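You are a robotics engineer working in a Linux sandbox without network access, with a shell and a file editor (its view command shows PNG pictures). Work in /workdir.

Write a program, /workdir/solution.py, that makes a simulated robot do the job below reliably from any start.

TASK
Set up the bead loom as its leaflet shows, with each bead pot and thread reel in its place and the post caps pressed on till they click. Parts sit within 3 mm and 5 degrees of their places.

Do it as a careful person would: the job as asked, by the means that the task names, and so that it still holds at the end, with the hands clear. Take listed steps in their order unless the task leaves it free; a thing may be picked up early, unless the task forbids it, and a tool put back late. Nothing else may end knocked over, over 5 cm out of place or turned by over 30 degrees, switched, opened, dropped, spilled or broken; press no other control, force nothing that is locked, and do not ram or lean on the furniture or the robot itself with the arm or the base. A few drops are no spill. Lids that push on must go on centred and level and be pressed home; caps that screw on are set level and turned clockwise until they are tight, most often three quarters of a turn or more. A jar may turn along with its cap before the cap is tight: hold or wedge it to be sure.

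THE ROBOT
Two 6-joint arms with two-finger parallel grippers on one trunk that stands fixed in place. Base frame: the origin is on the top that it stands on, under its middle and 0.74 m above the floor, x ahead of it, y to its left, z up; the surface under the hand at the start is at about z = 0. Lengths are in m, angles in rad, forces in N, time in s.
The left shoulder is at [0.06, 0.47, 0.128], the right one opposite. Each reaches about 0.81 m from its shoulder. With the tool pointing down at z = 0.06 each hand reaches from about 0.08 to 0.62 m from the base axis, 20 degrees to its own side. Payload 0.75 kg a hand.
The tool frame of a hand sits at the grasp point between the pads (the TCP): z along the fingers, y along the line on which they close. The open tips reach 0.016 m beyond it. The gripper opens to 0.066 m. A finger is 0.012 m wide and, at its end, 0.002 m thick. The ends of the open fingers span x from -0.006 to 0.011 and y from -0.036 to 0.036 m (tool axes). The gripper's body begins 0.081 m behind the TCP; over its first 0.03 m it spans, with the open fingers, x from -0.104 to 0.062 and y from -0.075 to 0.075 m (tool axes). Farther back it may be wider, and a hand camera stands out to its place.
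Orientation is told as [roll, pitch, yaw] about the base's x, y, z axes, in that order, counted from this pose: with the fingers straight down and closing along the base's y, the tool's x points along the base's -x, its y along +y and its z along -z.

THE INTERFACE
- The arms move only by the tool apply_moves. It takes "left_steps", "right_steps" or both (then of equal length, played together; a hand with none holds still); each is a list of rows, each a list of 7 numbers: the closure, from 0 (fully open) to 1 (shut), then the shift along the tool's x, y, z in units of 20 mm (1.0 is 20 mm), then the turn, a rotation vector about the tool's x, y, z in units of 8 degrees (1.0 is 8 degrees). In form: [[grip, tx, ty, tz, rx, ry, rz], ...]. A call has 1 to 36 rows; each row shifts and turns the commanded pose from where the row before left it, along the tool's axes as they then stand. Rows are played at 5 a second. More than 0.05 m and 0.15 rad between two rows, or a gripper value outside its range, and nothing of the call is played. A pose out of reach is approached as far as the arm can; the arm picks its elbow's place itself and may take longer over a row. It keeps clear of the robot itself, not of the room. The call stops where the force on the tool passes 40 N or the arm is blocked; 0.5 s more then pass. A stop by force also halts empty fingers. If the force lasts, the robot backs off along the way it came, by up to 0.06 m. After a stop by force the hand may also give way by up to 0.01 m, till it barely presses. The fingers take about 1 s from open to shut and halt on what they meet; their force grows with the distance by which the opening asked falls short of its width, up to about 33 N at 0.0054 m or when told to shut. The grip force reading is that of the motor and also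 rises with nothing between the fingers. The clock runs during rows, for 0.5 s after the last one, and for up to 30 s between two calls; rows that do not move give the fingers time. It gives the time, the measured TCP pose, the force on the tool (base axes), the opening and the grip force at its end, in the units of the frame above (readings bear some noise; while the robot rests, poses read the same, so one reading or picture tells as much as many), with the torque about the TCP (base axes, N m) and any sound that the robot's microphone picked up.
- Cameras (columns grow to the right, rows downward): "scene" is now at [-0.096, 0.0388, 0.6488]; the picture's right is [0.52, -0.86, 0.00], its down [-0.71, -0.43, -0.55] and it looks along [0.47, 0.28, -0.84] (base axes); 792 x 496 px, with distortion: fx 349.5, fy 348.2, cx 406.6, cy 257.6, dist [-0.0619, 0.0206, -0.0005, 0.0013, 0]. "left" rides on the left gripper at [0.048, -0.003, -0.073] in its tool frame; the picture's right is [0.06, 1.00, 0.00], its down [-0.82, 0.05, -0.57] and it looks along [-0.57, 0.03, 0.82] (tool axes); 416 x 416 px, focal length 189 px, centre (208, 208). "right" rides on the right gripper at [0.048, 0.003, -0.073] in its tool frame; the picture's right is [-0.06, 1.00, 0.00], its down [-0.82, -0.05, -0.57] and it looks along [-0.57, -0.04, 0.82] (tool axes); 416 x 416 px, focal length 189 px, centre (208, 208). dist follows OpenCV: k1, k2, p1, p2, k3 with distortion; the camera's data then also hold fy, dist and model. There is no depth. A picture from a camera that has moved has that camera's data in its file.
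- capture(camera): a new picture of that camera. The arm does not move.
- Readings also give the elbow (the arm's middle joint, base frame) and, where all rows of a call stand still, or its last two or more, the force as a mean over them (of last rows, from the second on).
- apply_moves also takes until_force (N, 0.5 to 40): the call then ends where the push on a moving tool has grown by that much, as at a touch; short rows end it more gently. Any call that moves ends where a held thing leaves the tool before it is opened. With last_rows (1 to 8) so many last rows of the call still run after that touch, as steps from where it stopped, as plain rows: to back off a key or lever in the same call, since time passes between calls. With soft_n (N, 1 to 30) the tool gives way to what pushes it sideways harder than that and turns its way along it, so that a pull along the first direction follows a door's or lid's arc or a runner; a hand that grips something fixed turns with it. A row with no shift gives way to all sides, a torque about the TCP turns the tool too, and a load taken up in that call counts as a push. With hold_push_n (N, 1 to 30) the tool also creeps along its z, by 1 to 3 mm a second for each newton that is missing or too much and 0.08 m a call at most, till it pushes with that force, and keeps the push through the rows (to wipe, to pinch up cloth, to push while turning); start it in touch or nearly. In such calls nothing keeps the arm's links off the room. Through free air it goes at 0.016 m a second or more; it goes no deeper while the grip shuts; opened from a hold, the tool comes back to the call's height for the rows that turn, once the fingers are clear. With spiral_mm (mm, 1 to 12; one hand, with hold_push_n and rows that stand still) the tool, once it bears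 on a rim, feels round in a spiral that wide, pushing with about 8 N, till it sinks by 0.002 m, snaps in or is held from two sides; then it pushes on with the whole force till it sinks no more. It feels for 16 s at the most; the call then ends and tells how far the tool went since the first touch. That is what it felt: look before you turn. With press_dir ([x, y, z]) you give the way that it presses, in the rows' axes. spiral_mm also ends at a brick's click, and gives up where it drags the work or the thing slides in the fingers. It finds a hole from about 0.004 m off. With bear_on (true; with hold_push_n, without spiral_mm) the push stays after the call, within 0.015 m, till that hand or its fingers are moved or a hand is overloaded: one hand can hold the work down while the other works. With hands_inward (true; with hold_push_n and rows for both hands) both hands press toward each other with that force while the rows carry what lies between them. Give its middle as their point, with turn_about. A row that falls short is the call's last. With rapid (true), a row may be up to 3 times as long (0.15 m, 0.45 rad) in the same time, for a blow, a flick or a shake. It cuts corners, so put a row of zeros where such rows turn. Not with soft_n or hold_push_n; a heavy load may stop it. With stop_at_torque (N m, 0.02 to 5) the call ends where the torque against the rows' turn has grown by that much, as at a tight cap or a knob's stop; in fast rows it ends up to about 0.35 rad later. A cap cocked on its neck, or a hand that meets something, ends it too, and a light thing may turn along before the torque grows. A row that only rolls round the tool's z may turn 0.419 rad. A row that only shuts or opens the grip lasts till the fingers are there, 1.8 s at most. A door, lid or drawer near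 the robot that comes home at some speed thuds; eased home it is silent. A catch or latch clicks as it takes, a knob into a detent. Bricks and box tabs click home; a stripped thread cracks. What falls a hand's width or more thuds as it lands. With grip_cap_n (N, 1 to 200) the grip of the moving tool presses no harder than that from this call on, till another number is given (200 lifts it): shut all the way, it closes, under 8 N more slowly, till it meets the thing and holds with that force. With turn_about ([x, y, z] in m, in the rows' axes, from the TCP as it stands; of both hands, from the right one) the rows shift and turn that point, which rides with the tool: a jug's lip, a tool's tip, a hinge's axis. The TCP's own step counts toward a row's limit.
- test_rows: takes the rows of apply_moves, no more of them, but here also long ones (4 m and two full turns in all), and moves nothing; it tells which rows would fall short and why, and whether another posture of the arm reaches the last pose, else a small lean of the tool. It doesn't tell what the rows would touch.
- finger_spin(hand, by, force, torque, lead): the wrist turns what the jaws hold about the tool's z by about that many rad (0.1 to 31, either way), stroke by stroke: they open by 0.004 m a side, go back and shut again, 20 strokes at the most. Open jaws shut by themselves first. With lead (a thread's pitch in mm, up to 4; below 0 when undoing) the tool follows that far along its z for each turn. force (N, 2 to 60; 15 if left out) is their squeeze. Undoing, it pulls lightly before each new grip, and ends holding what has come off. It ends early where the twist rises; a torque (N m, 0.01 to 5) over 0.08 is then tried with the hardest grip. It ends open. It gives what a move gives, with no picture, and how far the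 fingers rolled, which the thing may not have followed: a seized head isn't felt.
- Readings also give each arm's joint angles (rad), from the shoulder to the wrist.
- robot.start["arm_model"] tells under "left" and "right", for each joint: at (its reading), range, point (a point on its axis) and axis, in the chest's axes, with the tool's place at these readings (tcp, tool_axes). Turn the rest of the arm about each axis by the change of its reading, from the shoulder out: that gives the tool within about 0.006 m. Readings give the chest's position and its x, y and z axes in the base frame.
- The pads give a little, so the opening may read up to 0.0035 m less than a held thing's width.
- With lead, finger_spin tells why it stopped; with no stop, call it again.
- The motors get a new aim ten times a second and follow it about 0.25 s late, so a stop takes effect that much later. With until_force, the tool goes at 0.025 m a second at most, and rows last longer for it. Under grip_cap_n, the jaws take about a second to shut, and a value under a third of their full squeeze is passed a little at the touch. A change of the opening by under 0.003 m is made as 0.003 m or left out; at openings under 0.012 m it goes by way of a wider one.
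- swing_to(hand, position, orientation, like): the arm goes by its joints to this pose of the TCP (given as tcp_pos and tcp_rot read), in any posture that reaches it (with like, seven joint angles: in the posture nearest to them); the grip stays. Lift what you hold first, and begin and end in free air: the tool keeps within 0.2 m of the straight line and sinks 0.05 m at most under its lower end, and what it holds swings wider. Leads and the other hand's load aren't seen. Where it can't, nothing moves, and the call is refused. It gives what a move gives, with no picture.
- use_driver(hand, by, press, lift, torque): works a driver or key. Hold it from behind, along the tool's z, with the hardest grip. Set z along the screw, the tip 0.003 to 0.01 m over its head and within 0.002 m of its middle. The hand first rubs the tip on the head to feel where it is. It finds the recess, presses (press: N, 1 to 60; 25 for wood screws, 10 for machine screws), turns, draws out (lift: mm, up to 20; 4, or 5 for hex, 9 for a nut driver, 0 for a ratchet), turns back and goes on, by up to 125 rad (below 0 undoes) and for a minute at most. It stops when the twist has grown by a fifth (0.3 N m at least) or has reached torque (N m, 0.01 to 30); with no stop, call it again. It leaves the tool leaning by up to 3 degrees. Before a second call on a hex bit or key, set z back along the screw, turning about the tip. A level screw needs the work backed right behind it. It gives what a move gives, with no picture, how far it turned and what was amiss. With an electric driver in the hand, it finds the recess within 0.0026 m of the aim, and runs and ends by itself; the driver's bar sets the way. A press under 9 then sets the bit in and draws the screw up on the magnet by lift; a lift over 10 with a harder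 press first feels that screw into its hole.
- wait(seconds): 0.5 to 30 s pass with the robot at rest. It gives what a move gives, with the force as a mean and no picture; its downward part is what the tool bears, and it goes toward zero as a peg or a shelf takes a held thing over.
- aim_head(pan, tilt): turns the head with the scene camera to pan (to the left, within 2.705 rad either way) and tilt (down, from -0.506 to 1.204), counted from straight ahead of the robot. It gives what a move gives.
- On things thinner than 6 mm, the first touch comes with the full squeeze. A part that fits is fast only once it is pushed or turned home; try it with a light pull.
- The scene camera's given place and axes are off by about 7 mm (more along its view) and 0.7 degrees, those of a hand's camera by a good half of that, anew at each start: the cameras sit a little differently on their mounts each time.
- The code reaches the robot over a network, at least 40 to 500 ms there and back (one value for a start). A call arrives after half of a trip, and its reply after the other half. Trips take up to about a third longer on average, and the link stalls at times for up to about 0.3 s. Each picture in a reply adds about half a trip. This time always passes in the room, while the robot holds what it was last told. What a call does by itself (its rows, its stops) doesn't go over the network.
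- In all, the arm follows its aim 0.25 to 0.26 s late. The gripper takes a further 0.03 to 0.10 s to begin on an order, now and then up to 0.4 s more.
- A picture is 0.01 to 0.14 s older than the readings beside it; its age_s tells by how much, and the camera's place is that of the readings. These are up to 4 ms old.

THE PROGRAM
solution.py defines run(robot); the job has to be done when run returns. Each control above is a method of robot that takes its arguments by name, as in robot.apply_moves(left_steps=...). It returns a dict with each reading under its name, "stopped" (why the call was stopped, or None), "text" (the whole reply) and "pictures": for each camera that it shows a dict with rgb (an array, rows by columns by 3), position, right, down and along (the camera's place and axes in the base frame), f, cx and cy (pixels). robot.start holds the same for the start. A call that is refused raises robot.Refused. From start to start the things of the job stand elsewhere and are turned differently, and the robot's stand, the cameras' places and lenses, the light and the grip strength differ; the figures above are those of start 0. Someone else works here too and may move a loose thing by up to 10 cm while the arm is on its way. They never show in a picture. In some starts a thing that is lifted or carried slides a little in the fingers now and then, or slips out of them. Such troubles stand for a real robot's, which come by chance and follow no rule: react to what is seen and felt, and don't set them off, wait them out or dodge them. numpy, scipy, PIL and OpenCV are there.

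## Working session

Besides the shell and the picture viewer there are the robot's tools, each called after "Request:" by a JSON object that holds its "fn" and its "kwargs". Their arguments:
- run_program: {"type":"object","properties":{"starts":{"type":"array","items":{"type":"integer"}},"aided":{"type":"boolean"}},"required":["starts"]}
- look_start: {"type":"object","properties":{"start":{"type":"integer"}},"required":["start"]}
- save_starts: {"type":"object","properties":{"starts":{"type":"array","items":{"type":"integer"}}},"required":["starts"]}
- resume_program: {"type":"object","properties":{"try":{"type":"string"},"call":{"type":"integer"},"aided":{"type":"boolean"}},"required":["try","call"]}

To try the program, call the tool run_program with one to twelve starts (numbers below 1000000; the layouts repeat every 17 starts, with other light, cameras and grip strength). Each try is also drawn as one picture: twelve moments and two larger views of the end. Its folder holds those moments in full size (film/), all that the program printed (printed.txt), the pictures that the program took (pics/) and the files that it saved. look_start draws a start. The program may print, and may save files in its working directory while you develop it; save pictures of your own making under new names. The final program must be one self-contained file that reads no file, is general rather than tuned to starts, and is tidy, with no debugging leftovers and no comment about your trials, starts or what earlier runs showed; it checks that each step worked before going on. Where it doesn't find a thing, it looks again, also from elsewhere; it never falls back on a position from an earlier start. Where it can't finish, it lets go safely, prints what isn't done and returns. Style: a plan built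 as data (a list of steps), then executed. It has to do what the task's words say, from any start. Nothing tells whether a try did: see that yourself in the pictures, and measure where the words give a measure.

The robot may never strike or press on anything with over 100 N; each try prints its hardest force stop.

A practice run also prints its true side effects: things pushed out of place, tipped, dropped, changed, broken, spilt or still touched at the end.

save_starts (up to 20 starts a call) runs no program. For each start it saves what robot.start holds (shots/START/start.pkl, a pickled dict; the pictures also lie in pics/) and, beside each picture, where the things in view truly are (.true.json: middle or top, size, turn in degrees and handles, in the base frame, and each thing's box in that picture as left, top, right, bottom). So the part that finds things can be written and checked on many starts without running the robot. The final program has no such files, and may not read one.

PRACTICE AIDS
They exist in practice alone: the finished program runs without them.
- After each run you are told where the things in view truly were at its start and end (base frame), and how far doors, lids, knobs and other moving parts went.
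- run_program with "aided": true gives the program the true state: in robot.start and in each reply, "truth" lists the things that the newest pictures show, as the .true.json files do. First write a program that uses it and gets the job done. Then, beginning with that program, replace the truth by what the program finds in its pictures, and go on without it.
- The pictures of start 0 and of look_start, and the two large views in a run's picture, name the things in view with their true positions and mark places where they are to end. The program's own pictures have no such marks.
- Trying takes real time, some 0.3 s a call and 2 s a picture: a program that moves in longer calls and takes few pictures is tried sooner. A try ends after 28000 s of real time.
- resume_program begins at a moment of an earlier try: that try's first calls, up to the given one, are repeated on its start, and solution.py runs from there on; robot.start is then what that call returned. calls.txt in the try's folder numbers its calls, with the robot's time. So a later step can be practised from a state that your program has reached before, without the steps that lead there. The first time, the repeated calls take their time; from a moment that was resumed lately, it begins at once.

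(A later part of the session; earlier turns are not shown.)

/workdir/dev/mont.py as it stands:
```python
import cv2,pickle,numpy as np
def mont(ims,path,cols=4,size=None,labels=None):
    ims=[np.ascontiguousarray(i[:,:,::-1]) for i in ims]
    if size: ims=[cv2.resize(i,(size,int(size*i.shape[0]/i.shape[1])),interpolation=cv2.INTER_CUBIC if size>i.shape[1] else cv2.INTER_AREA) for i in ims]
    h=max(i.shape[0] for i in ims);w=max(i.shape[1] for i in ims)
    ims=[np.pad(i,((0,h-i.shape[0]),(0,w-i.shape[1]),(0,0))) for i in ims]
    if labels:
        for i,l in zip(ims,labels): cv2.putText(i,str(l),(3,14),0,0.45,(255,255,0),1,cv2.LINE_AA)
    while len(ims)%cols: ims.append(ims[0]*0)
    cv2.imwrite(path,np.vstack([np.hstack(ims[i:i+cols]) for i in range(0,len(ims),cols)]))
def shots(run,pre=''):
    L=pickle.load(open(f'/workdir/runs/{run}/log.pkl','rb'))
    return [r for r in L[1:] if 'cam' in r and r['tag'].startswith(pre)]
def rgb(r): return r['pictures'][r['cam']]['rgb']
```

```bash
cd /workdir; cat src/c_vision.py src/d_finder.py
```

```text
# ---------------------------------------------------------------- pictures

TO_TONES = np.array([[0.3, 0.5, 0.2], [1, -1, 0], [0, 1, -1]], np.float32)   # brightness, redness, yellowness
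TONE_SPREAD = np.array([0.30, 0.07, 0.11])
DARK_FLOOR = 12.0
PAINT_NAMES = list(PAINTS)
PAINT_TONES = np.array([PAINTS[name][:3] for name in PAINT_NAMES])


class View:
    """A picture with its camera's pose (x right, y down, z along) and the steps in tone at each pixel."""

    def __init__(self, picture, pose=None):
        self.rgb = np.asarray(picture["rgb"])
        self.size = np.array(self.rgb.shape[1::-1])
        self.focal = np.array([picture["f"], picture.get("fy", picture["f"])])
        self.centre = np.array([picture["cx"], picture["cy"]]) - 0.5
        self.dist = np.asarray(picture["dist"], float) if picture.get("dist") is not None else None
        axes = Rotation.from_matrix(np.c_[picture["right"], picture["down"], picture["along"]]).as_matrix()
        self.told_pose = frame(axes, picture["position"])
        self.pose = self.told_pose if pose is None else pose
        self.hidden = np.zeros(self.rgb.shape[:2], np.uint8)
        self._steps = {}

    def steps(self, blur):
        """Gradients along x and y, scaled so that an edge gives its full step in log tone."""
        if blur not in self._steps:
            image = self.rgb.astype(np.float32)
            sharp = cv2.GaussianBlur(image, (0, 0), blur)
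            scale = 2.5 * np.hypot(blur, 0.9) / (cv2.GaussianBlur(image, (0, 0), 2.0 + blur) + DARK_FLOOR)
            self._steps[blur] = [cv2.transform(cv2.Scharr(sharp, cv2.CV_32F, *way, scale=1 / 32) * scale.astype(np.float32),
                                               TO_TONES) for way in ((1, 0), (0, 1))]
        return self._steps[blur]

    def pixels(self, local):
        """Pixels of points that are given in the camera's axes."""
        flat = local[..., :2] / np.maximum(local[..., 2:], 1e-3)
        if self.dist is not None:
            k1, k2, p1, p2, _ = self.dist
            x, y = flat[..., 0], flat[..., 1]
            r2 = np.minimum(x * x + y * y, 4.0)
            gain = 1 + k1 * r2 + k2 * r2 * r2
            flat = np.stack([x * gain + 2 * p1 * x * y + p2 * (r2 + 2 * x * x),
                             y * gain + p1 * (r2 + 2 * y * y) + 2 * p2 * x * y], -1)
        return flat * self.focal + self.centre

    def project(self, points):
        return self.pixels(carry(inverse(self.pose), points))

    def rays(self, pixels):
        pixels = np.asarray(pixels, float).reshape(-1, 2)
        local = np.c_[(pixels - self.centre) / self.focal, np.ones(len(pixels))]
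        if self.dist is not None:
            for _ in range(6):
                local[:, :2] += (pixels - self.pixels(local)) / self.focal
        return local @ self.pose[:3, :3].T / np.linalg.norm(local, axis=1)[:, None]

    def on_level(self, pixels, z):
        rays, eye = self.rays(pixels), self.pose[:3, 3]
        return eye + rays * ((z - eye[2]) / np.minimum(rays[:, 2], -1e-3))[:, None]

    def shows(self, pixels, border=3):
        inside = ((pixels > border) & (pixels < self.size - 1 - border)).all(-1)
        column, row = np.moveaxis(np.clip(np.rint(pixels), 0, self.size - 1).astype(int), -1, 0)
        return inside & (self.hidden[row, column] == 0)


@dataclass(eq=False)
class Body:
    kind: Kind
    pose: np.ndarray

    @property
    def solids(self):
        return self.kind.solids

    @property
    def at(self):
        return self.pose[:3, 3]


def cast_rays(view, rays, bodies):
    """For each ray: how far it goes, and the normal, the paint and the number of the body that it meets."""
    eye = view.pose[:3, 3]
    down = rays[:, 2] < -1e-3
    reach = np.where(down, -eye[2] / np.where(down, rays[:, 2], -1), 9.0) + 0.004
    normal = np.tile(UP, (len(rays), 1))
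    paint, owner = np.full(len(rays), PAINT_NAMES.index("table")), np.full(len(rays), -1)
    for number, body in enumerate(bodies):
        origin, local = carry(inverse(body.pose), eye), rays @ body.pose[:3, :3]
        for solid in body.solids:
            towards = solid.middle - origin
            near = np.flatnonzero(towards @ towards - (local @ towards) ** 2 < solid.radius ** 2)
            if len(near):
                distance, face = solid.cast(origin, local[near])
                first = distance < reach[near]
                near = near[first]
                reach[near], normal[near] = distance[first], face[first] @ body.pose[:3, :3].T
                paint[near], owner[near] = PAINT_NAMES.index(solid.paint), number
    return reach, normal, paint, owner


class Outline:
    """Points on the edges of some bodies that a view should show, with the step in tone to expect at each."""

    def __init__(self, view, bodies, others=(), spacing=3.0):
        points, normals, owners = [], [], []
        for number, body in enumerate(bodies):
            to_camera = inverse(view.pose) @ body.pose
            eye = inverse(to_camera)[:3, 3]
            ends = np.vstack([solid.edges(eye) for solid in body.solids])
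            local = carry(to_camera, ends)
            depth = np.maximum(local[:, :, 2].mean(1), 0.04)
            span = np.minimum(np.linalg.norm(np.diff(view.pixels(local), axis=1)[:, 0], axis=1),
                              2 * view.focal[0] * np.linalg.norm(ends[:, 1] - ends[:, 0], axis=1) / depth)
            count = np.diff(np.floor(np.r_[0, np.cumsum(span)] / spacing)).astype(int)
            edge = np.repeat(np.arange(len(ends)), count)
            share = (np.arange(len(edge)) - np.repeat(np.cumsum(count) - count, count) + 0.5) / count[edge]
            along = ends[edge, 1] - ends[edge, 0]
            spots = ends[edge, 0] + share[:, None] * along
            local = carry(to_camera, spots)
            pixels = view.pixels(local)
            way = view.pixels(carry(to_camera, spots + 1e-3 * along)) - pixels
            keep = (local[:, 2] > 0.02) & view.shows(pixels)
            points.append(spots[keep])
            normals.append(way[keep, ::-1] * [1, -1] / np.linalg.norm(way[keep], axis=1)[:, None])
            owners.append(np.full(keep.sum(), number))
        self.view, self.bodies = view, bodies
        self.points, self.normals, self.owners = np.vstack(points), np.vstack(normals), np.concatenate(owners)
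        self._keep_visible([*bodies, *others])

    def _keep_visible(self, scene):
        view, n = self.view, len(self.points)
        pixels = self.pixels(view.pose, [body.pose for body in self.bodies])
        world = self.in_frame(np.eye(4), [body.pose for body in self.bodies])
        distance = np.linalg.norm(world - view.pose[:3, 3], axis=1)
        offsets = np.array([-0.12, 0.12, -1.6, 1.6])[:, None, None]
        reach, normal, paint, owner = cast_rays(view, view.rays(pixels + offsets * self.normals), scene)
        reach, normal, paint, owner = reach.reshape(4, n), normal.reshape(4, n, 3), paint.reshape(4, n), owner.reshape(4, n)
        slack = 0.0012 + 0.006 * distance
        here = (np.abs(reach[:2] - distance) < slack) & (owner[:2] == self.owners)
        covered = (reach[:2] < distance - slack).any(0)
        step = PAINT_TONES[paint[1]] - PAINT_TONES[paint[0]]
        contrast = np.linalg.norm(step / TONE_SPREAD, axis=1)
        self.plain = contrast < 0.8
        folded = ((normal[0] * normal[1]).sum(1) < 0.7) | ~here.all(0)
        clear = (paint[2:] == paint[:2]).all(0)
        self.strength = np.where(self.plain, 0.35, np.clip(contrast / 3, 0.35, 1)) * np.where(clear, 1, 0.4)
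        self.detector = np.where(self.plain[:, None], [1 / 0.3, 0, 0],
                                 step / TONE_SPREAD ** 2 / np.maximum(contrast, 0.1)[:, None] ** 2)
        self.paints = paint[:2].T
        self.select(here.any(0) & ~covered & (~self.plain | (folded & clear)))

    def select(self, keep):
        for name in ("points", "normals", "owners", "plain", "strength", "detector", "paints"):
            setattr(self, name, getattr(self, name)[keep])

    def in_frame(self, outer, poses):
        local = np.empty_like(self.points)
        back = inverse(outer)
        for number, pose in enumerate(poses):
            mine = self.owners == number
            local[mine] = carry(back @ pose, self.points[mine])
        return local

    def pixels(self, camera, poses):
        return self.view.pixels(self.in_frame(camera, poses))

    def response(self, pixels, blur):
        """How much the picture at pixels[i, j] looks like edge point i; about 1 for a full match."""
        grid = pixels.astype(np.float32)
        along_x, along_y = (cv2.remap(steps, grid, None, cv2.INTER_LINEAR) for steps in self.view.steps(blur))
        value = (np.einsum("ijk,ik->ij", along_x, (self.detector * self.normals[:, :1]).astype(np.float32))
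                 + np.einsum("ijk,ik->ij", along_y, (self.detector * self.normals[:, 1:]).astype(np.float32)))
        return np.where(self.plain[:, None], np.abs(value), value)

    def match(self, pixels, reach):
        """Each point's offset along its normal to the likeliest edge nearby, and how good that edge is."""
        offsets = np.arange(-np.ceil(2 * reach) - 1, np.ceil(2 * reach) + 1.5) / 2
        profile = self.response(pixels[:, None] + offsets[:, None] * self.normals[:, None], 0.6)
        left, middle, right = profile[:, :-2], profile[:, 1:-1], profile[:, 2:]
        peak = (middle >= left) & (middle > right) & (middle > 0.15)
        merit = np.where(peak, np.minimum(middle, 1.0) * np.exp(-0.5 * (offsets[1:-1] / (0.8 * reach)) ** 2), 0)
        best = (np.arange(len(pixels)), merit.argmax(1))
        bend = np.minimum(left[best] - 2 * middle[best] + right[best], -1e-6)
        offset = offsets[1:-1][best[1]] + 0.25 * (left[best] - right[best]) / bend
        quality = np.where(peak[best], np.clip(middle[best] / 0.5, 0, 1), 0)
        return np.where(quality > 0, offset, 0), quality


@dataclass
class Fit:
    values: np.ndarray      # the fitted unknowns
    spread: np.ndarray      # their covariance
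    support: np.ndarray     # for each body, the share of its outline that the picture bears out
    seen: np.ndarray        # for each body, how much outline is in view


def place_all(view, bodies, model, values):
    view.pose, poses = model(values)
    for body, pose in zip(bodies, poses):
        body.pose = pose


def search(view, bodies, others, model, trials, blur, spacing=4.0):
    """Scores rows of trial values, all near the first one, by how well the bodies' outlines meet edges."""
    place_all(view, bodies, model, trials[0])
    outline = Outline(view, bodies, others, spacing)
    if len(outline.points) < 6:
        return np.zeros(len(trials))
    start = outline.in_frame(*model(trials[0]))
    slopes = np.stack([(outline.in_frame(*model(trials[0] + step)) - start) / 1e-4
                       for step in np.eye(trials.shape[1]) * 1e-4], 1).astype(np.float32)
    scores = []
    for moves in np.array_split(trials - trials[0], 1 + len(trials) * len(start) // 100000):
        local = start[:, None].astype(np.float32) + moves.astype(np.float32) @ slopes
        scores.append(outline.strength @ np.clip(outline.response(view.pixels(local), blur), -0.2, 0.7))
    return np.concatenate(scores) / (0.7 * outline.strength.sum())


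def refine(view, bodies, others, model, values, prior, reaches=(5, 3, 2, 1.5), mean=None, trust=1.0):
    """Fits the unknowns of `model` (values -> camera pose, body poses) to the edges; `prior` is their covariance."""
    values, spacing = np.array(values, float), 2.5
    mean = np.zeros(len(values)) if mean is None else mean
    firmness = np.linalg.inv(np.diag(np.square(prior)) if np.ndim(prior) == 1 else prior)
    system = firmness
    for reach in reaches:
        place_all(view, bodies, model, values)
        outline = Outline(view, bodies, others, spacing)
        if len(outline.points) < 4:
            return Fit(values, np.linalg.inv(firmness), np.zeros(len(bodies)), np.zeros(len(bodies)))
        pixels = outline.pixels(*model(values))
        offset, quality = outline.match(pixels, reach)
        slope = np.stack([((outline.pixels(*model(values + step)) - pixels) * outline.normals).sum(1) / 1e-5
                          for step in np.eye(len(values)) * 1e-5], 1)
        change = np.zeros(len(values))
        for scale in (reach, reach / 2, reach / 3, reach / 3):
            weight = trust * outline.strength * quality / (1 + ((offset - slope @ change) / scale) ** 2) ** 2
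            system = firmness + slope.T * weight @ slope
            change = np.linalg.solve(system, slope.T * weight @ offset - firmness @ (values - mean))
        values += change
    place_all(view, bodies, model, values)
    borne = outline.strength * quality * (np.abs(offset - slope @ change) < 1.0)
    seen = np.bincount(outline.owners, outline.strength, len(bodies))
    return Fit(values, np.linalg.inv(system), np.bincount(outline.owners, borne, len(bodies)) / np.maximum(seen, 1e-6),
               seen * spacing)


def locate(view, bodies, others, model, prior, trust=1.0):
    """Like refine, but first searches, from coarse to fine, as far as the prior lets the outline stray."""
    prior = np.diag(np.square(prior)) if np.ndim(prior) == 1 else prior
    root, values = np.linalg.cholesky(prior), np.zeros(len(prior))
    place_all(view, bodies, model, values)
    outline = Outline(view, bodies, others, 6.0)
    if len(outline.points) < len(prior):
        return refine(view, bodies, others, model, values, prior, trust=trust)
    pixels = outline.pixels(*model(values))
    slope = np.stack([(outline.pixels(*model(1e-3 * way)) - pixels).ravel() / 1e-3 for way in root.T], 1)
    _, sizes, ways = np.linalg.svd(slope / np.sqrt(len(pixels)), full_matrices=False)
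    reach, per_pixel = 2.7 * sizes, ways @ root.T / np.maximum(sizes, 1e-6)[:, None]
    while reach.max() > 3.5:
        step = 2.0
        while np.prod(2 * np.round(reach / step) + 1) > 5000:
            step *= 1.1
        moves = lattice(0 * reach, **{f"v{k}": (half, step) for k, half in enumerate(reach)})
        trials = values + moves @ per_pixel
        scores = search(view, bodies, others, model, trials, round(step / 2), max(4.0, step))
        values = trials[(scores - 0.004 * (np.linalg.solve(root, trials.T) ** 2).sum(0)).argmax()]
        reach = np.minimum(reach, 1.2 * step)
    return refine(view, bodies, others, model, values, prior, (4, 3, 2, 1.5), trust=trust)


def lattice(start, **axes):
    """Trial values: `start`, then a grid about it; axes are given as v<index>=(half width, step)."""
    start = np.asarray(start, float)
    ticks = [np.arange(-round(half / step), round(half / step) + 1) * step for half, step in axes.values()]
    grid = np.zeros((int(np.prod([len(t) for t in ticks])), len(start)))
    grid[:, [int(name[1:]) for name in axes]] = np.stack(np.meshgrid(*ticks), -1).reshape(len(grid), -1)
    return np.vstack([start, start + grid])


# ---------------------------------------------------------------- finding things

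WORK_AREA = np.array([[-0.08, -0.45], [0.68, 0.64]])


@dataclass(eq=False)
class Sighting(Body):
    colour: float = 0.0
    support: float = 0.0

    @property
    def merit(self):
        return self.support * np.sqrt(self.colour)


def spun(pose, angle):
    return nudged(pose, np.r_[0, 0, 0, 0, 0, angle])


class Finder:
    """Finds things that lie on a level surface in one view: colours propose places, edges confirm them."""

    def __init__(self, view, known=()):
        self.view, self.known = view, list(known)
        self.tones = np.log(cv2.GaussianBlur(view.rgb.astype(np.float32), (0, 0), 0.7) + DARK_FLOOR) @ TO_TONES.T
        self.tones -= self._table_tones()
        self._maps = {}

    def _table_tones(self):
        """The table's own tone at each pixel, which follows shadows and patches of sun."""
        view, small = self.view, self.tones[2::4, 2::4]
        rows, columns = np.mgrid[2:view.size[1]:4, 2:view.size[0]:4]
        pixels = np.stack([columns, rows], -1).reshape(-1, 2)
        spots = view.on_level(pixels, 0)[:, :2]
        bare = view.shows(pixels, 0) & ((spots > WORK_AREA[0]) & (spots < WORK_AREA[1])).all(1)
        bare &= cast_rays(view, view.rays(pixels), self.known)[3] < 0
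        bare = bare.reshape(rows.shape) & (small[..., 1] + small[..., 2] > 0.05)
        local = np.median(small[bare] if bare.sum() > 50 else small.reshape(-1, 3), 0) + np.zeros_like(small)
        for spread, blur in (((0.5, 0.06, 0.08), 10), ((0.3, 0.04, 0.05), 5), ((0.2, 0.03, 0.04), 3)):
            weight = (bare * np.exp(-0.5 * (((small - local) / spread) ** 2).sum(2)))[..., None].astype(np.float32)
            total = cv2.GaussianBlur(weight, (0, 0), blur)[..., None] + 0.01
            local = (cv2.GaussianBlur(small * weight, (0, 0), blur) + 0.01 * local) / total
        return cv2.resize(local, tuple(view.size.tolist()))

    def paint_map(self, paint):
        """How much each pixel looks like a paint, from 0 to 1; what is out of sight counts as 0.3."""
        if paint not in self._maps:
            like = 0
            for *tone, red, yellow in (PAINTS[paint], *GLARE.get(paint, ())):
                off = (self.tones - np.float32(tone)) / np.float32([0.33, red, yellow])
                off[..., 0] = np.maximum(-off[..., 0], 2 * off[..., 0]) if paint == "table" else np.maximum(-0.65 * off[..., 0], off[..., 0])
                like = np.maximum(like, np.exp(-0.5 * np.maximum((off * off).sum(2) - 1.5, 0)))
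            if paint not in ("table", "pine"):
                like *= like / (like + self.paint_map("table") + 1e-6)
            like[self.view.hidden > 0] = 0.3
            self._maps[paint] = like
        return self._maps[paint]

    def likeness(self, paint, pixels):
        """The paint's map at a table of pixels."""
        return np.vstack([cv2.remap(self.paint_map(paint), rows, None, cv2.INTER_NEAREST, borderValue=0.3)
                          for rows in np.array_split(pixels.astype(np.float32), 1 + len(pixels) // 30000)])

    def colour_match(self, body, places):
        """How well the colours on and around the body would suit it with its middle at each of the places nearby."""
        view, eye, half = self.view, self.view.pose[:3, 3], body.kind.half
        step = max(half.min() / 2.6, length(half) / 16)
        ticks = np.arange(-length(half) - 2 * step, length(half) + 2.5 * step, step)
        sheet = body.at + np.stack(np.meshgrid(ticks, ticks), -1).reshape(-1, 2) @ np.linalg.svd((body.at - eye)[None])[2][1:]
        _, _, paints, owner = cast_rays(view, unit(sheet - eye), [body])
        hit = (owner == 0).reshape(len(ticks), -1).astype(np.uint8)
        around = (cv2.dilate(hit, np.ones((5, 5))) > cv2.dilate(hit, cv2.getStructuringElement(cv2.MORPH_CROSS, (3, 3)))).ravel()
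        offsets, middles = np.float32(view.project(sheet) - view.project(body.at)), np.float32(view.project(places))
        scale = np.float32((body.at - eye) @ view.pose[:3, 2] / ((places - eye) @ view.pose[:3, 2]))

        def mean(paint, marks):
            marks = offsets[marks][::1 + marks.sum() // 40]
            return self.likeness(PAINT_NAMES[paint], middles[:, None] + scale[:, None, None] * marks).mean(1)
        shown, counts = np.unique(paints[owner == 0], return_counts=True)
        if not len(shown) or not around.any():
            return np.zeros(len(places))
        inside = counts ** 0.7 @ [mean(paint, (paints == paint) & (owner == 0)) for paint in shown] / (counts ** 0.7).sum()
        return inside * (1 - 0.7 * mean(shown[counts.argmax()], around))

    def confirm(self, kind, pose, shift, swing, others=()):
        """The best fit of the kind's outline within about `shift` and `swing` of the pose."""
        view, body = self.view, Sighting(kind, pose)
        camera, others = view.pose, [*self.known, *others]
        pixel, radius = length(pose[:3, 3] - camera[:3, 3]) / view.focal[0], length(kind.half)

        def model(values):
            return camera, [nudged(pose, np.r_[values[:2], 0, 0, 0, values[2]])]
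        values, step = np.zeros(3), max(1.5 * pixel, shift / 6)
        for reach, angle in ((shift, swing), (step, step / radius))[:1 + (step > 2.5 * pixel)]:
            step = max(1.5 * pixel, reach / 6)
            trials = lattice(values, v0=(reach, step), v1=(reach, step), v2=(min(angle, swing), step / radius))
            values = trials[search(view, [body], others, model, trials, round(max(step / pixel / 1.5, 1))).argmax()]
        fit = refine(view, [body], others, model, values, [0.02, 0.02, 0.3 if swing else 1e-4], (3, 2, 1.5), values)
        if fit.seen[0] > 15:
            body.support, body.colour = fit.support[0], self.colour_match(body, body.at[None])[0]
        return body

    def settle(self, sighting):
        """Fits a sighting again with its height free too, which takes up the error in the camera's height."""
        camera, pose = self.view.pose, sighting.pose
        fit = locate(self.view, [sighting], self.known, lambda values: (camera, [nudged(pose, np.r_[values[:3], 0, 0, values[3]])]),
                     [0.003, 0.003, 0.004, 1e-4 if sighting.kind.round and lean_of(pose) < 0.1 else 0.06], 0.3)
        sighting.support = fit.support[0] * (fit.seen[0] > 25)
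        return sighting

    def _places(self, kind, rest, level, step, near, within):
        """Places on a grid, in view, where the picture has one of the kind's main colours."""
        view, height = self.view, kind.standing(0, 0, 0, rest)[2, 3]
        spots = np.mgrid[WORK_AREA[0, 0]:WORK_AREA[1, 0]:step, WORK_AREA[0, 1]:WORK_AREA[1, 1]:step].reshape(2, -1).T
        places = np.c_[spots, np.full(len(spots), level + height)]
        keep = view.shows(view.project(places)) & ((places - view.pose[:3, 3]) @ view.pose[:3, 2] > 0.03)
        places = places[keep if near is None else keep & (np.linalg.norm(spots - near[:2], axis=1) < within)]
        if not len(places):
            return places
        pixels = view.project(places[:, None] + np.vstack([np.eye(3), -np.eye(3)]) * [2 * step, 2 * step, 0.7 * height])
        return places[np.max([self.likeness(solid.paint, pixels).max(1) for solid in kind.solids[:2]], 0) > 0.35]

    def find(self, kind, most, rest=np.eye(3), near=None, within=0.0, level=0.0, yaws=None):
        """Sightings of the kind from up to `most` proposals, the best first."""
        half, stands = np.abs(rest[:2]) @ kind.half, abs(rest[2, 2]) > 0.9
        period = 0 if kind.round and stands else kind.period if stands else 2 * np.pi
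        swing = 0.7 * half.min() / length(half) if period else 0
        turns = np.arange(0, period, np.pi / 2 if half.max() < 1.3 * half.min() else np.pi) if period and not yaws else [0]
        yaws = yaws or (np.linspace(0, period, int(np.ceil(period / swing)), endpoint=False) if period else [0.0])
        places = self._places(kind, rest, level, min(0.4 * half.min(), 0.012), near, within)
        rays = unit(places - self.view.pose[:3, 3])
        tiles = np.floor(rays[:, :2] / 0.2) @ [100, 1]
        scores = np.zeros((len(places), len(yaws)))
        for tile, (number, yaw) in itertools.product(np.unique(tiles), enumerate(yaws)):
            mine = places[tiles == tile]
            scores[tiles == tile, number] = self.colour_match(Body(kind, kind.standing(*mine[:, :2].mean(0), yaw, rest, level)), mine)
        found = []
        while len(found) < most and len(places) and scores.max() > 0.28:
            best, number = np.unravel_index(scores.argmax(), scores.shape)
            pose = kind.standing(*places[best, :2], yaws[number], rest, level)
            found.append(max((self.confirm(kind, spun(pose, angle), 0.8 * half.min(), 0.7 * swing) for angle in turns),
                             key=lambda sighting: sighting.merit))
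            scores[np.linalg.norm(places - places[best], axis=1) < 1.2 * half.min()] = 0
            if found[-1].merit > 0.6:
                scores[(np.abs(carry(inverse(found[-1].pose), places)) < kind.half + half.min()).all(1)] = 0
                scores[cast_rays(self.view, rays, found[-1:])[3] == 0] = 0
        return sorted(found, key=lambda sighting: -sighting.merit)

    def find_loom(self):
        """The loom's base, wherever it lies: its look from above proposes poses."""
        cell, (low, high) = 0.0025, WORK_AREA
        grid = np.moveaxis(np.mgrid[low[0] - 0.1:high[0]:cell, low[1]:high[1] + 0.1:cell], 0, -1)
        pixels = self.view.project(np.dstack([grid, np.full(grid.shape[:2], 2 * LOOM.half[2])])).astype(np.float32)
        grey = np.log(self.view.rgb.astype(np.float32) + DARK_FLOOR) @ TO_TONES[0]

        def detail(image):
            return np.clip(cv2.GaussianBlur(image, (0, 0), 1) - cv2.GaussianBlur(image, (0, 0), 4), -0.2, 0.2)
        above = detail(cv2.remap(grey, pixels, None, cv2.INTER_LINEAR, borderMode=cv2.BORDER_REPLICATE))
        proposals = []
        for yaw in np.radians(np.arange(0, 360, 3)):
            look = np.zeros((161, 161), np.float32)
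            for prism in (prism for solid in LOOM.solids for prism in (solid, *solid.hollows)):
                corners = np.int32(16 * (80 + carry(upright(0, 0, 0, yaw), prism.corners)[:, 1::-1] / cell))
                cv2.fillConvexPoly(look, cv2.convexHull(corners), PAINTS[prism.paint or "pine"][0], shift=4)
            _, score, _, (column, row) = cv2.minMaxLoc(cv2.matchTemplate(above, detail(look), cv2.TM_CCORR))
            proposals.append((score, LOOM.standing(*grid[row + 80, column + 80], yaw)))
        proposals.sort(key=lambda proposal: -proposal[0])
        return max((self.confirm(LOOM, spun(pose, angle), 0.008, 0.04) for _, pose in proposals[:3] for angle in (0, np.pi)),
                   key=lambda sighting: sighting.support)
```

```bash
cd /workdir; grep -v creep runs/012_start13/log.txt | cut -c1-230 | tail -130
```

```text
 451 c296 072_check support 1.00 seen 200 off [0.3 -0.4 -0.3 | 0.0 0.0 -0.1] post err [-2.6 1.6 -0.3] 0.2
 451 c296 == post at 145, 46 mm final left from [18.4 277.1 32.0] axis y lean -24 roll -0.25 cost 6.5 1.0 0.0 cpu 31
 454 c298 073_spot merit 0.81 support 0.96 moved [0.7 -0.5 -1.9 | 0.0 0.0 -2.2] post err [-6.9 0.6 -1.9] -1.8
 457 c301 074_spot merit 0.71 support 0.94 moved [-0.4 -0.3 -0.5 | 0.0 0.0 1.5] post err [-7.3 0.3 -2.4] -0.3
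 464 c305 gripped width 20.9 off [-1.9 -1.2 -0.5 | 0.0 0.3 -0.0]
 466 c306 -- put final cost 1.0
 470 c308 held first 0.36 best 0.94 change [-0.5 0.1 -3.9 | -0.2 1.3 0.2]
 470 c308 075_loom seen True post err [-3.0 1.4 -1.0] 0.0; loom err [-4.5 2.4 0.0] 0.3
 474 c312 held first 0.76 best 0.77 change [0.7 -0.0 -1.5 | -0.0 -1.5 -0.0]
 474 c312 076_loom seen True post err [-3.0 2.5 1.0] 0.5; loom err [-4.6 2.6 0.0] 0.3
 477 c314 at entry [1.4 -0.4 14.7 | -0.1 -0.1 0.2]
 478 c315 entered [-0.3 -0.5 9.4 | -0.0 -0.2 -0.1] [2.2, -0.6, 3.9]
 496 c316 spiral [1.4 1.8 0.0 | -1.0 1.1 -1.5] [-11.8, 0.9, 6.7] [[0.0016, 0.0027, -0.0007]]
 498 c317 !! apply_moves stopped in row 4 (left hand): the force on the tool changed by as much as was asked; the commanded pose now lies on the row's line, as far along as the tool got {}
 498 c317 home [1.3 1.4 0.2 | -1.1 1.3 -1.0] [0.9, -1.9, 2.5] []
 501 c320 077_loom seen True loom err [-4.0 1.7 0.0] 0.5
 501 c320 078_check support 1.00 seen 193 off [0.4 -0.1 -0.2 | -0.0 0.1 -0.3] post err [-3.3 1.5 -0.2] 1.3
 501 c320 == roller at -145, 0 mm final left from [419.2 227.3 11.5] axis x lean 0 roll 0.00 cost 0.1 0.4 0.0 cpu 33
 504 c323 079_spot merit 0.84 support 0.97 moved [1.8 2.3 -0.4 | 0.0 0.0 -0.1] roller err [-4.0 3.5 -0.9] 0.0
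 507 c326 080_spot merit 0.66 support 0.79 moved [-0.8 -1.1 0.1 | 0.0 0.0 0.0] roller err [-4.8 2.5 -0.8] 0.0
 513 c330 gripped width 19.4 off [-0.3 0.1 -2.2 | -0.1 -0.1 0.1]
 515 c331 -- put final cost 0.4
 519 c333 held first 0.54 best 0.60 change [0.3 0.0 -1.6 | 0.0 -0.6 0.1]
 519 c333 081_loom seen True roller err [-4.7 2.2 -1.5] 0.9; loom err [-3.9 2.2 0.0] 0.6
 523 c337 held first 0.54 best 0.63 change [0.0 -0.3 -0.1 | -0.0 -0.2 -0.2]
 523 c337 082_loom seen True roller err [-5.2 2.4 -0.3] 1.0; loom err [-3.9 2.3 0.0] 0.6
 526 c339 at entry [-0.6 -0.4 28.8 | -0.1 0.1 -0.3]
 528 c340 entered [0.9 0.5 20.6 | -0.1 -0.2 0.2] [0.4, 0.3, 2.4]
 530 c341 home [1.3 -0.9 0.4 | -0.5 -0.6 -0.0] [-0.6, 2.4, 12.2] []
 533 c344 083_loom seen True loom err [-3.8 2.6 0.0] 0.5
 533 c344 084_check support 0.89 seen 276 off [1.1 0.4 0.4 | 0.0 -0.1 0.1] roller err [-4.9 2.9 -0.9] 0.6
 533 c344 == roller at 145, 0 mm RELAY to [265.0 -125.0 11.5] left from [381.7 34.9 11.5] axis x lean -24 roll 0.00 cost 2.9 0.9 3.1 cpu 43
 544 c346 085_spot merit 0.75 support 0.95 moved [0.0 2.6 -0.1 | 0.0 0.0 -0.7] roller err [-3.3 2.6 -0.6] 0.1
 547 c349 086_spot merit 0.44 support 0.69 moved [0.2 -0.6 -0.6 | 0.0 0.0 179.9] roller err [-3.0 2.0 -1.3] -0.0
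 554 c353 gripped width 19.6 off [0.6 -2.3 0.3 | -0.4 -0.3 -0.2]
 556 c354 -- put RELAY at [415.0 -25.0 11.5] cost 0.5
 558 c356 held first 0.51 best 0.60 change [1.4 0.1 -1.8 | 0.0 0.1 0.1]
 566 c360 !! apply_moves stopped in row 8 (left hand): the force on the tool changed by as much as was asked; the commanded pose now lies on the row's line, as far along as the tool got {}
 566 c360 stood [0.8 -0.0 0.7 | 0.2 -0.2 0.1]
 570 c362 == roller at 145, 0 mm final right from [415.8 -25.0 11.5] axis x lean 12 roll 0.00 cost 0.3 0.7 0.0 cpu 45
 580 c366 087_spot merit 0.70 support 0.90 moved [-0.8 0.4 -0.8 | 0.0 0.0 0.1] roller err [-2.9 2.4 -1.3] 0.1
 582 c369 088_spot merit 0.54 support 0.76 moved [0.5 -1.6 -1.0 | 0.0 0.0 -0.2] roller err [-2.5 0.8 -2.2] -0.1
 584 c370 SETBACK no way was found to bring the roller to its place
 590 c373 089_survey missing [] leaflets 2 merits cap:0.82 roller:0.79 cap:0.79 cap:0.71 cpu 48
 590 c373     loom err [-4.7 1.6 0.0] 0.4; cap err [-74.0 257.2 0.0] -37.1; cap err [-3.0 -0.0 0.0] -0.4; roller err [-2.4 0.7 -0.5] 0.0
 590 c373 == roller at 145, 0 mm final right from [415.6 -26.3 11.5] axis x lean 12 roll 0.00 cost 0.3 1.0 0.0 cpu 48
 598 c375 090_spot merit 0.69 support 0.89 moved [1.0 1.1 -1.2 | 0.0 0.0 -0.2] roller err [-1.4 1.8 -1.7] -0.2
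 600 c378 091_spot merit 0.57 support 0.79 moved [-1.6 -0.5 -0.1 | 0.0 0.0 0.2] roller err [-3.0 1.3 -1.7] -0.1
 607 c382 gripped width 19.6 off [-0.3 1.6 -1.4 | 0.2 -0.2 0.0]
 609 c383 -- put final cost 1.0
 612 c385 held first 0.69 best 0.73 change [-2.0 0.1 -0.9 | 0.0 -1.1 -0.0]
 612 c385 092_loom seen True roller err [-5.1 0.5 -1.1] 0.1; loom err [-4.6 1.2 0.0] 0.4
 617 c389 held first 0.71 best 0.71 change [-0.0 0.1 -0.0 | 0.0 0.0 -0.0]
 617 c389 093_loom seen True roller err [-5.1 1.6 -0.6] 0.3; loom err [-4.6 1.2 0.0] 0.4
 619 c391 at entry [-0.1 0.1 28.8 | -0.2 0.2 0.2]
 621 c392 entered [0.8 0.2 20.6 | 0.5 -0.4 -0.3] [0.7, 1.6, 3.2]
 623 c393 home [0.5 0.8 0.5 | 0.8 -0.3 -0.1] [1.5, 1.1, 6.6] []
 627 c396 094_loom seen True loom err [-4.3 0.9 0.0] 0.4
 627 c396 095_check support 0.80 seen 259 off [0.7 -0.1 0.2 | -0.0 -0.3 -0.4] roller err [-4.5 0.9 -1.1] -0.0
 627 c396 == cap at -145, -46 mm final left from [131.0 149.2 8.0] axis x lean -12 roll 0.00 cost 0.9 0.8 0.0 cpu 50
 637 c399 096_spot merit 0.81 support 0.99 moved [-0.4 -0.9 -1.0 | 0.0 0.0 -0.9] cap err [-74.4 256.3 -1.0] -38.0
 640 c402 097_spot merit 0.82 support 0.99 moved [-0.8 -0.2 -0.8 | 0.0 0.0 0.4] cap err [-75.2 256.1 -1.8] -37.6
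 642 c403 == cap at -145, -46 mm RELAY to [215.0 -50.0 8.0] right from [413.4 -153.9 8.0] axis x lean 0 roll 0.00 cost 0.0 0.6 4.4 cpu 60
 660 c406 098_spot merit 0.80 support 0.90 moved [1.0 1.3 -0.8 | 0.0 0.0 -3.2] cap err [-1.6 1.5 -0.8] 0.0
 662 c409 099_spot merit 0.69 support 0.87 moved [-0.5 -0.6 -2.1 | 0.0 0.0 0.4] cap err [-2.1 0.9 -2.8] 0.4
 664 c410 == cap at -145, -46 mm final left from [202.0 -108.0 8.0] axis x lean -24 roll 0.00 cost 3.8 1.4 0.0 cpu 64
 676 c413 100_spot merit 0.79 support 0.96 moved [0.1 -0.6 -0.6 | 0.0 0.0 0.7] cap err [-2.9 -0.6 -0.6] 0.3
 678 c416 101_spot merit 0.70 support 0.92 moved [0.2 0.8 -0.1 | 0.0 0.0 -0.0] cap err [-2.7 0.3 -0.7] 0.3
 684 c420 gripped width 33.1 off [0.0 -2.0 1.0 | -0.6 -0.1 -0.0]
 686 c421 -- put final cost 1.4
 690 c423 held first 0.64 best 0.65 change [1.3 0.0 0.8 | -0.0 -0.7 0.0]
 690 c423 102_loom seen True cap err [-2.0 1.6 -1.8] 0.2; loom err [-4.0 1.3 0.0] 0.3
 694 c427 held first 0.68 best 0.68 change [0.1 0.1 -0.3 | 0.0 -0.0 -0.0]
 694 c427 103_loom seen True cap err [-3.1 1.5 -2.3] 0.2; loom err [-4.1 1.3 0.0] 0.4
 697 c429 at entry [0.3 0.5 12.3 | -0.1 -0.2 0.3]
 698 c430 entered [1.3 -0.4 7.9 | -0.2 -0.7 -0.1] [-3.5, 4.9, 16.7]
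 715 c431 spiral [2.3 -0.4 2.8 | -0.8 -0.4 -2.4] [-2.9, 5.8, 9.6] [[0.001, 0.0003, -0.0052]]
 717 c432 pressed [3.8 -2.3 -24.9 | -0.5 -0.8 -3.1] [-1.9, 3.3, 14.9] [('stopped', None), ('clock', 717.9), ('head pan, tilt', [0.25, 1.1]), ('truth', [{'name': 'loom base', 'centre': [0.278, 0.161, 0.024], 'size': [0.335, 0.135, 
 719 c433 !! apply_moves stopped in row 3 (left hand): the force on the tool changed by as much as was asked; the commanded pose now lies on the row's line, as far along as the tool got {}
 719 c433 home [5.3 -1.6 -26.1 | -0.6 -1.1 -3.0] [0.6, 1.0, 1.9] []
 722 c435 !! apply_moves stopped in row 5 (left hand): the arm was blocked (upper arm on something outside); the commanded pose is now the measured one {}
 722 c435 SETBACK the left arm stopped: stopped in row 5 (left hand): the arm was blocked (upper arm on something outside); the commanded pose is now the measured one
 727 c439 104_survey missing [] leaflets 2 merits cap:0.82 cap:0.82 cap:0.82 cap:0.70 cpu 66
 727 c439     loom err [-4.0 1.3 0.0] 0.4; cap err [-401.3 -58.3 0.0] 29.7; cap err [-105.9 -157.9 -75.0] 60.7; cap err [39.3 46.5 -75.0] 89.4
 727 c439 == cap at -145, -46 mm final left from [276.3 353.5 8.0] axis x lean -12 roll 0.00 cost 0.2 1.2 0.0 cpu 66
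 731 c441 105_spot merit 0.03 support 0.13 moved [-10.6 -10.1 0.3 | 0.0 0.0 6.6] cap err [28.7 36.4 -74.7] -84.0
 731 c441 SETBACK the cap is not where it was
 736 c444 106_survey missing [] leaflets 2 merits cap:0.83 cap:0.82 cap:0.70 cap:0.81 cpu 67
 736 c444     loom err [-4.0 1.3 0.0] 0.4; cap err [-106.0 -157.9 -75.0] 60.8; cap err [-401.2 -58.3 0.0] 29.7; cap err [-3.2 -0.0 0.0] 3.3
 736 c444 == cap at -145, -46 mm final left from [276.4 353.5 8.0] axis x lean 12 roll 0.00 cost 0.4 0.9 0.0 cpu 67
 740 c446 107_spot merit 0.07 support 0.24 moved [13.1 -7.3 -0.0 | 0.0 0.0 4.9] cap err [52.5 39.2 -75.0] -84.7
 740 c446 SETBACK the cap is not where it was
 745 c449 108_survey missing [] leaflets 2 merits cap:0.83 cap:0.81 cap:0.72 cap:0.82 cpu 68
 745 c449     loom err [-4.0 1.4 0.0] 0.4; cap err [-106.1 -157.8 -75.0] 60.5; cap err [-401.2 -58.2 0.0] 29.8; cap err [-3.4 0.1 0.0] 3.0
 745 c449 == cap at -145, -46 mm final left from [130.9 149.2 8.0] axis x lean 12 roll 0.00 cost 0.9 0.9 0.0 cpu 69
 751 c451 109_spot merit 0.88 support 0.96 moved [0.4 -0.2 -0.6 | 0.0 0.0 -0.2] cap err [-105.7 -158.0 -75.6] 60.3
 754 c454 110_spot merit 0.89 support 0.99 moved [0.5 1.4 -0.9 | 0.0 0.0 0.3] cap err [-105.2 -156.6 -76.5] 60.5
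 759 c458 gripped width 33.1 off [-1.1 -0.9 -0.4 | 0.0 -0.2 0.1]
 761 c459 -- put final cost 0.9
 769 c461 held first 0.63 best 0.85 change [0.6 0.0 -3.3 | -0.0 -6.9 0.0]
 769 c461 111_loom seen True cap err [-5.2 2.4 53.7] 3.3; loom err [-3.2 2.6 0.0] 0.8
 773 c465 held first 0.87 best 0.87 change [0.0 0.0 0.0 | 0.0 0.0 0.0]
 773 c465 112_loom seen True cap err [-5.4 2.1 18.2] 2.7; loom err [-3.4 2.5 0.0] 0.8
 775 c467 at entry [3.4 -1.0 18.5 | -0.6 -1.3 0.1]
 776 c468 !! apply_moves stopped in row 4 (left hand): the force on the tool passed its limit at 43 N (the readings are from after the stop); the commanded pose is now the measured one {}
 776 c468 SETBACK the left arm stopped: stopped in row 4 (left hand): the force on the tool passed its limit at 43 N (the readings are from after the stop); the commanded pose is now the measured one
 788 c473 113_survey missing [] leaflets 2 merits cap:0.81 cap:0.71 cap:0.84 cpu 70
 788 c473     loom err [-3.6 2.1 0.0] 0.7; cap err [-401.3 -58.0 0.0] 29.7; cap err [-3.4 0.1 0.0] 2.5; cap err [39.3 46.3 -75.0] 89.7
 788 c473 -- put final cost 1.0
 791 c475 held first 0.73 best 0.78 change [-0.8 0.0 0.7 | 0.0 0.0 -0.0]
 791 c475 114_loom seen True cap err [-4.2 4.6 50.5] 2.8; loom err [-3.7 2.0 0.0] 0.7
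 794 c479 held first 0.76 best 0.78 change [-0.4 -0.0 0.4 | -0.0 0.1 0.0]
 794 c479 115_loom seen True cap err [-5.6 2.5 16.0] 2.9; loom err [-3.7 2.1 0.0] 0.7
 797 c481 at entry [-0.2 -0.1 16.7 | -0.2 -0.3 0.1]
 798 c482 !! apply_moves stopped in row 4 (left hand): the force on the tool passed its limit at 41 N (the readings are from after the stop); the commanded pose is now the measured one {}
 798 c482 SETBACK the left arm stopped: stopped in row 4 (left hand): the force on the tool passed its limit at 41 N (the readings are from after the stop); the commanded pose is now the measured one
 802 c486 116_survey missing ['cap'] leaflets 2 merits cap:0.83 cap:0.69 cpu 72
 802 c486     loom err [-3.8 2.0 0.0] 0.7; cap err [-401.1 -58.0 0.0] 29.5; cap err [-3.1 0.1 0.0] 3.1
 804 c488 117_survey missing ['cap'] leaflets 2 merits cap:0.83 cap:0.69 cpu 72
 804 c488     loom err [-3.1 2.4 0.0] 0.8; cap err [-401.1 -58.0 0.0] 29.5; cap err [-3.1 0.1 0.0] 3.1
 806 c490 118_survey missing ['cap'] leaflets 2 merits cap:0.83 cap:0.69 cpu 73
 806 c490     loom err [-2.7 2.5 0.0] 0.9; cap err [-401.1 -58.0 0.0] 29.5; cap err [-3.1 0.1 0.0] 3.1
 806 c490 -- put final cost 2.9
 816 c493 held first 0.55 best 0.96 change [1.3 -0.0 -3.1 | 0.0 0.0 -0.0]
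 816 c493 119_loom seen True cap err [-4.2 2.5 15.1] 1.7; loom err [-2.8 2.4 0.0] 0.8
 820 c497 held first 0.93 best 0.93 change [0.0 -0.0 0.0 | -0.0 0.0 -0.0]
 820 c497 120_loom seen True cap err [-5.0 2.4 14.7] 1.8; loom err [-2.8 2.4 0.0] 0.8
 822 c499 at entry [2.8 -0.6 16.8 | -0.3 -0.9 -0.0]
 824 c500 !! apply_moves stopped in row 6 (left hand): the force on the tool passed its limit at 40 N (the readings are from after the stop); the commanded pose is now the measured one {}
 824 c500 SETBACK the left arm stopped: stopped in row 6 (left hand): the force on the tool passed its limit at 40 N (the readings are from after the stop); the commanded pose is now the measured one
```

```bash
cd /workdir; cat dev/t13.py dev/vm.py; cat > dev/t15.py <<'E'
import pickle,sys,numpy as np
def calls(run):
    f=open('/workdir/runs/%s/calls.pkl'%run,'rb'); out=[]
    while True:
        try: out.append(pickle.load(f))
        except Exception: break
    return out[0],out[1:]
if __name__=='__main__':
  for run in sys.argv[1:]:
    s,C=calls(run)
    for i,(name,k,r,aim) in enumerate(C):
        if r.get('stopped') and 'block' in r['stopped']:
            side='left' if 'left_steps' in k or k.get('hand')=='left' else 'right'
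            print(run,i+1,side,r['stopped'][:90],np.round(r[side+'_joint angles'],3),np.round(r[side+'_elbow'],3),np.round(r[side+'_tcp_pos'],3),np.round(r[side+'_tcp_rot'],2))
E
python3 dev/t15.py 012_start2 012_start9 012_start12 012_start13 012_start15
```

```text
exec(open('/workdir/dev/load.py').read())
def calls(run):
    f=open(f'/workdir/runs/{run}/calls.pkl','rb'); out=[]
    try:
        while True: out.append(pickle.load(f))
    except EOFError: return out
def tcp(r,h): return frame(Rotation.from_euler('xyz',r[h+'_tcp_rot']).as_matrix()@TOOL_DOWN,r[h+'_tcp_pos'])
def moves(run):
    C=calls(run); st=C[0]; ch={h:Chain(st,h) for h in SIDES}; out=[]
    for name,k,r,aims in C[1:]:
        if name!='apply_moves': continue
        h='left' if 'left_steps' in k else 'right'; a=aims[SIDES.index(h)]; P=[a]
        for row in k[h+'_steps'][::-1]:
            P.append(P[-1]@inverse(frame(turn(np.array(row[4:])*ROW_TURN),np.array(row[1:4])*ROW_SHIFT)))
        Q=np.array([ch[h].angles(p) for p in P[::-1]])
        out.append(dict(h=h,Q=Q,q=ch[h].angles(tcp(r,h)),k=k,r=r,ch=ch[h],special=len(k)>1 or bool(r['stopped'])))
    return out
if __name__=='__main__':
  for m in moves(sys.argv[1]):
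    print(m['h'][0],'%2d'%(len(m['Q'])-1),'q',m['q'][[1,2,4]].round(2),'last',np.int32(1000*(m['Q'][-1]-m['Q'][-2])),'tot',np.int32(1000*(m['Q'][-1]-m['Q'][0])),'err',np.int32(np.round(1000*(m['q']-m['Q'][-1]))),'w%.0f'%(m['r'][m['h']+'_width']*1000))
import sys,glob,cv2,numpy as np
sys.path.insert(0,'/workdir/dev')
from mont import mont
# usage: vm.py cols size run:n,n run:n ...
ims=[];lab=[]
for a in sys.argv[3:]:
    run,ns=a.split(':')
    for n in ns.split(','):
        f=glob.glob('/workdir/runs/%s/v/%03d_*.jpg'%(run,int(n)))[0]; ims.append(cv2.imread(f)[:,:,::-1]); lab.append(run+' '+n)
mont(ims,'/workdir/tmp/a.png',int(sys.argv[1]),int(sys.argv[2]) or None,lab)
012_start2 169 left stopped in row 13 (left hand): the arm was blocked (upper arm on something outside); the c [ 0.78  -0.419  0.     2.217  0.171  1.463  0.068] [0.012 0.518 0.426] [0.18  0.304 0.163] [-0.16  0.13 -0.69]
012_start2 174 left stopped in row 10 (left hand): the arm was blocked (upper arm on something outside); the c [ 0.298 -0.85   0.     2.358  0.276  1.627 -0.541] [-0.118  0.525  0.371] [0.154 0.384 0.197] [-0.23 -0.15 -0.84]
012_start2 179 left stopped in row 9 (left hand): the arm was blocked (upper arm on something outside); the co [ 0.298 -0.846  0.     2.33   0.264  1.632 -0.541] [-0.117  0.525  0.371] [0.158 0.385 0.205] [-0.21 -0.16 -0.84]
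012_start2 184 left stopped in row 9 (left hand): the arm was blocked (upper arm on something outside); the co [ 0.3   -0.845  0.     2.33   0.26   1.628 -0.539] [-0.117  0.525  0.372] [0.159 0.386 0.204] [-0.21 -0.16 -0.84]
012_start2 189 left stopped in row 9 (left hand): the arm was blocked (upper arm on something outside); the co [ 0.3   -0.843  0.     2.354  0.276  1.627 -0.546] [-0.116  0.525  0.372] [0.154 0.384 0.198] [-0.23 -0.15 -0.84]
012_start2 194 left stopped in row 9 (left hand): the arm was blocked (upper arm on something outside); the co [ 0.297 -0.853  0.     2.33   0.264  1.639 -0.552] [-0.119  0.525  0.37 ] [0.156 0.386 0.206] [-0.21 -0.16 -0.85]
012_start9 9 left stopped in row 9 (left hand): the arm was blocked (upper arm on something outside); the co [ 0.874 -0.632  0.     2.142  0.044  1.349 -0.391] [-0.023  0.569  0.405] [0.198 0.291 0.232] [ 0.07 -0.28 -1.27]
012_start12 9 left stopped in row 9 (left hand): the arm was blocked (upper arm on something outside); the co [ 9.720e-01 -6.040e-01  0.000e+00  2.126e+00 -2.000e-03  1.356e+00
 -2.810e-01] [-0.009  0.57   0.409] [0.19  0.28  0.231] [ 0.08 -0.26 -1.26]
012_start13 435 left stopped in row 5 (left hand): the arm was blocked (upper arm on something outside); the co [ 1.162 -0.597  0.     2.48  -0.398  1.04   1.278] [0.013 0.579 0.41 ] [0.206 0.3   0.135] [-0.07 -0.42 -0.04]
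012_start15 9 left stopped in row 9 (left hand): the arm was blocked (upper arm on something outside); the co [ 0.869 -0.668  0.     2.164  0.051  1.342 -0.358] [-0.03   0.576  0.4  ] [0.194 0.296 0.233] [ 0.06 -0.3  -1.23]
```

```bash
cd /workdir; ls runs/012_start2 runs/012_start2/film; grep -v creep runs/012_start2/log.txt | cut -c1-200 | tail -32
```

```text
runs/012_start2:
calls.pkl
calls.txt
film
film.png
log.txt
pics
printed.txt
solution.py
v

runs/012_start2/film:
00_0s.png
01_25s.png
02_52s.png
03_67s.png
04_93s.png
05_117s.png
06_167s.png
07_224s.png
08_281s.png
09_333s.png
10_383s.png
11_423s.png
 356 c164 entered [-0.7 -0.4 5.8 | -0.1 -0.4 0.1] [1.3, 0.0, 3.1]
 358 c165 home [-0.2 0.2 0.2 | -0.3 -0.5 0.1] [-1.6, 0.9, 18.3] []
 362 c168 043_loom seen True loom err [2.0 2.1 0.0] 0.2
 362 c168 044_check support 0.93 seen 735 off [-0.1 -0.2 -0.2 | -0.2 0.2 -0.1] comb err [1.3 1.9 -0.2] 0.1
 362 c168 == comb at 102, 0 mm final left from [43.8 310.6 30.0] axis x lean -24 roll -0.25 cost 36.6 1.0 0.0 cpu 19
 366 c169 !! apply_moves stopped in row 13 (left hand): the arm was blocked (upper arm on something outside); the commanded pose is now the measured one {}
 366 c169 SETBACK the left arm stopped: stopped in row 13 (left hand): the arm was blocked (upper arm on something outside); the commanded pose is now the measured one
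 371 c173 045_survey missing [] leaflets 2 merits post:0.82 post:0.79 cap:0.77 comb:0.59 cpu 22
 371 c173     loom err [2.2 2.3 0.0] 0.3; roller err [2.1 3.1 -0.5] 0.2; post err [0.4 1.7 0.0] 3.6; cap err [3.7 1.5 0.0] 0.3
 371 c173 == comb at 102, 0 mm final left from [42.8 311.4 30.0] axis x lean -24 roll -0.25 cost 38.6 1.0 0.0 cpu 22
 378 c174 !! apply_moves stopped in row 10 (left hand): the arm was blocked (upper arm on something outside); the commanded pose is now the measured one {}
 378 c174 SETBACK the left arm stopped: stopped in row 10 (left hand): the arm was blocked (upper arm on something outside); the commanded pose is now the measured one
 382 c178 046_survey missing [] leaflets 2 merits post:0.82 post:0.79 cap:0.78 comb:0.60 cpu 26
 382 c178     loom err [2.2 2.3 0.0] 0.3; roller err [2.1 3.0 -0.5] 0.1; post err [0.5 1.7 0.0] 3.3; cap err [-64.3 40.3 0.0] -20.8
 382 c178 == comb at 102, 0 mm final left from [42.8 311.4 30.0] axis x lean -24 roll -0.25 cost 40.6 1.0 0.0 cpu 26
 389 c179 !! apply_moves stopped in row 9 (left hand): the arm was blocked (upper arm on something outside); the commanded pose is now the measured one {}
 389 c179 SETBACK the left arm stopped: stopped in row 9 (left hand): the arm was blocked (upper arm on something outside); the commanded pose is now the measured one
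 393 c183 047_survey missing [] leaflets 2 merits post:0.82 cap:0.78 post:0.78 comb:0.59 cpu 29
 393 c183     loom err [2.3 2.3 0.0] 0.3; cap err [-64.3 40.3 0.0] -20.7; roller err [2.1 3.0 -0.5] 0.1; post err [0.5 1.7 0.0] 3.2
 393 c183 == comb at 102, 0 mm final left from [42.8 311.5 30.0] axis x lean -24 roll -0.25 cost 42.6 1.0 0.0 cpu 29
 400 c184 !! apply_moves stopped in row 9 (left hand): the arm was blocked (upper arm on something outside); the commanded pose is now the measured one {}
 400 c184 SETBACK the left arm stopped: stopped in row 9 (left hand): the arm was blocked (upper arm on something outside); the commanded pose is now the measured one
 405 c188 048_survey missing [] leaflets 2 merits post:0.82 cap:0.77 post:0.73 comb:0.59 cpu 32
 405 c188     loom err [2.3 2.3 0.0] 0.3; roller err [2.1 3.0 -0.5] 0.1; roller err [4.2 2.0 -0.5] 0.3; cap err [3.6 1.6 0.0] 0.4
 405 c188 == comb at 102, 0 mm final left from [42.9 311.2 30.0] axis x lean -24 roll -0.25 cost 44.5 1.0 0.0 cpu 32
 411 c189 !! apply_moves stopped in row 9 (left hand): the arm was blocked (upper arm on something outside); the commanded pose is now the measured one {}
 411 c189 SETBACK the left arm stopped: stopped in row 9 (left hand): the arm was blocked (upper arm on something outside); the commanded pose is now the measured one
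 416 c193 049_survey missing [] leaflets 2 merits post:0.83 cap:0.78 post:0.74 comb:0.58 cpu 36
 416 c193     loom err [2.3 2.3 0.0] 0.3; roller err [2.1 3.1 -0.5] 0.1; cap err [-64.4 40.3 0.0] -20.6; roller err [4.2 1.9 -0.5] 0.3
 416 c193 == comb at 102, 0 mm final left from [42.9 311.2 30.0] axis x lean -24 roll -0.25 cost 46.6 1.0 0.0 cpu 36
 423 c194 !! apply_moves stopped in row 9 (left hand): the arm was blocked (upper arm on something outside); the commanded pose is now the measured one {}
 423 c194 SETBACK the left arm stopped: stopped in row 9 (left hand): the arm was blocked (upper arm on something outside); the commanded pose is now the measured one
```

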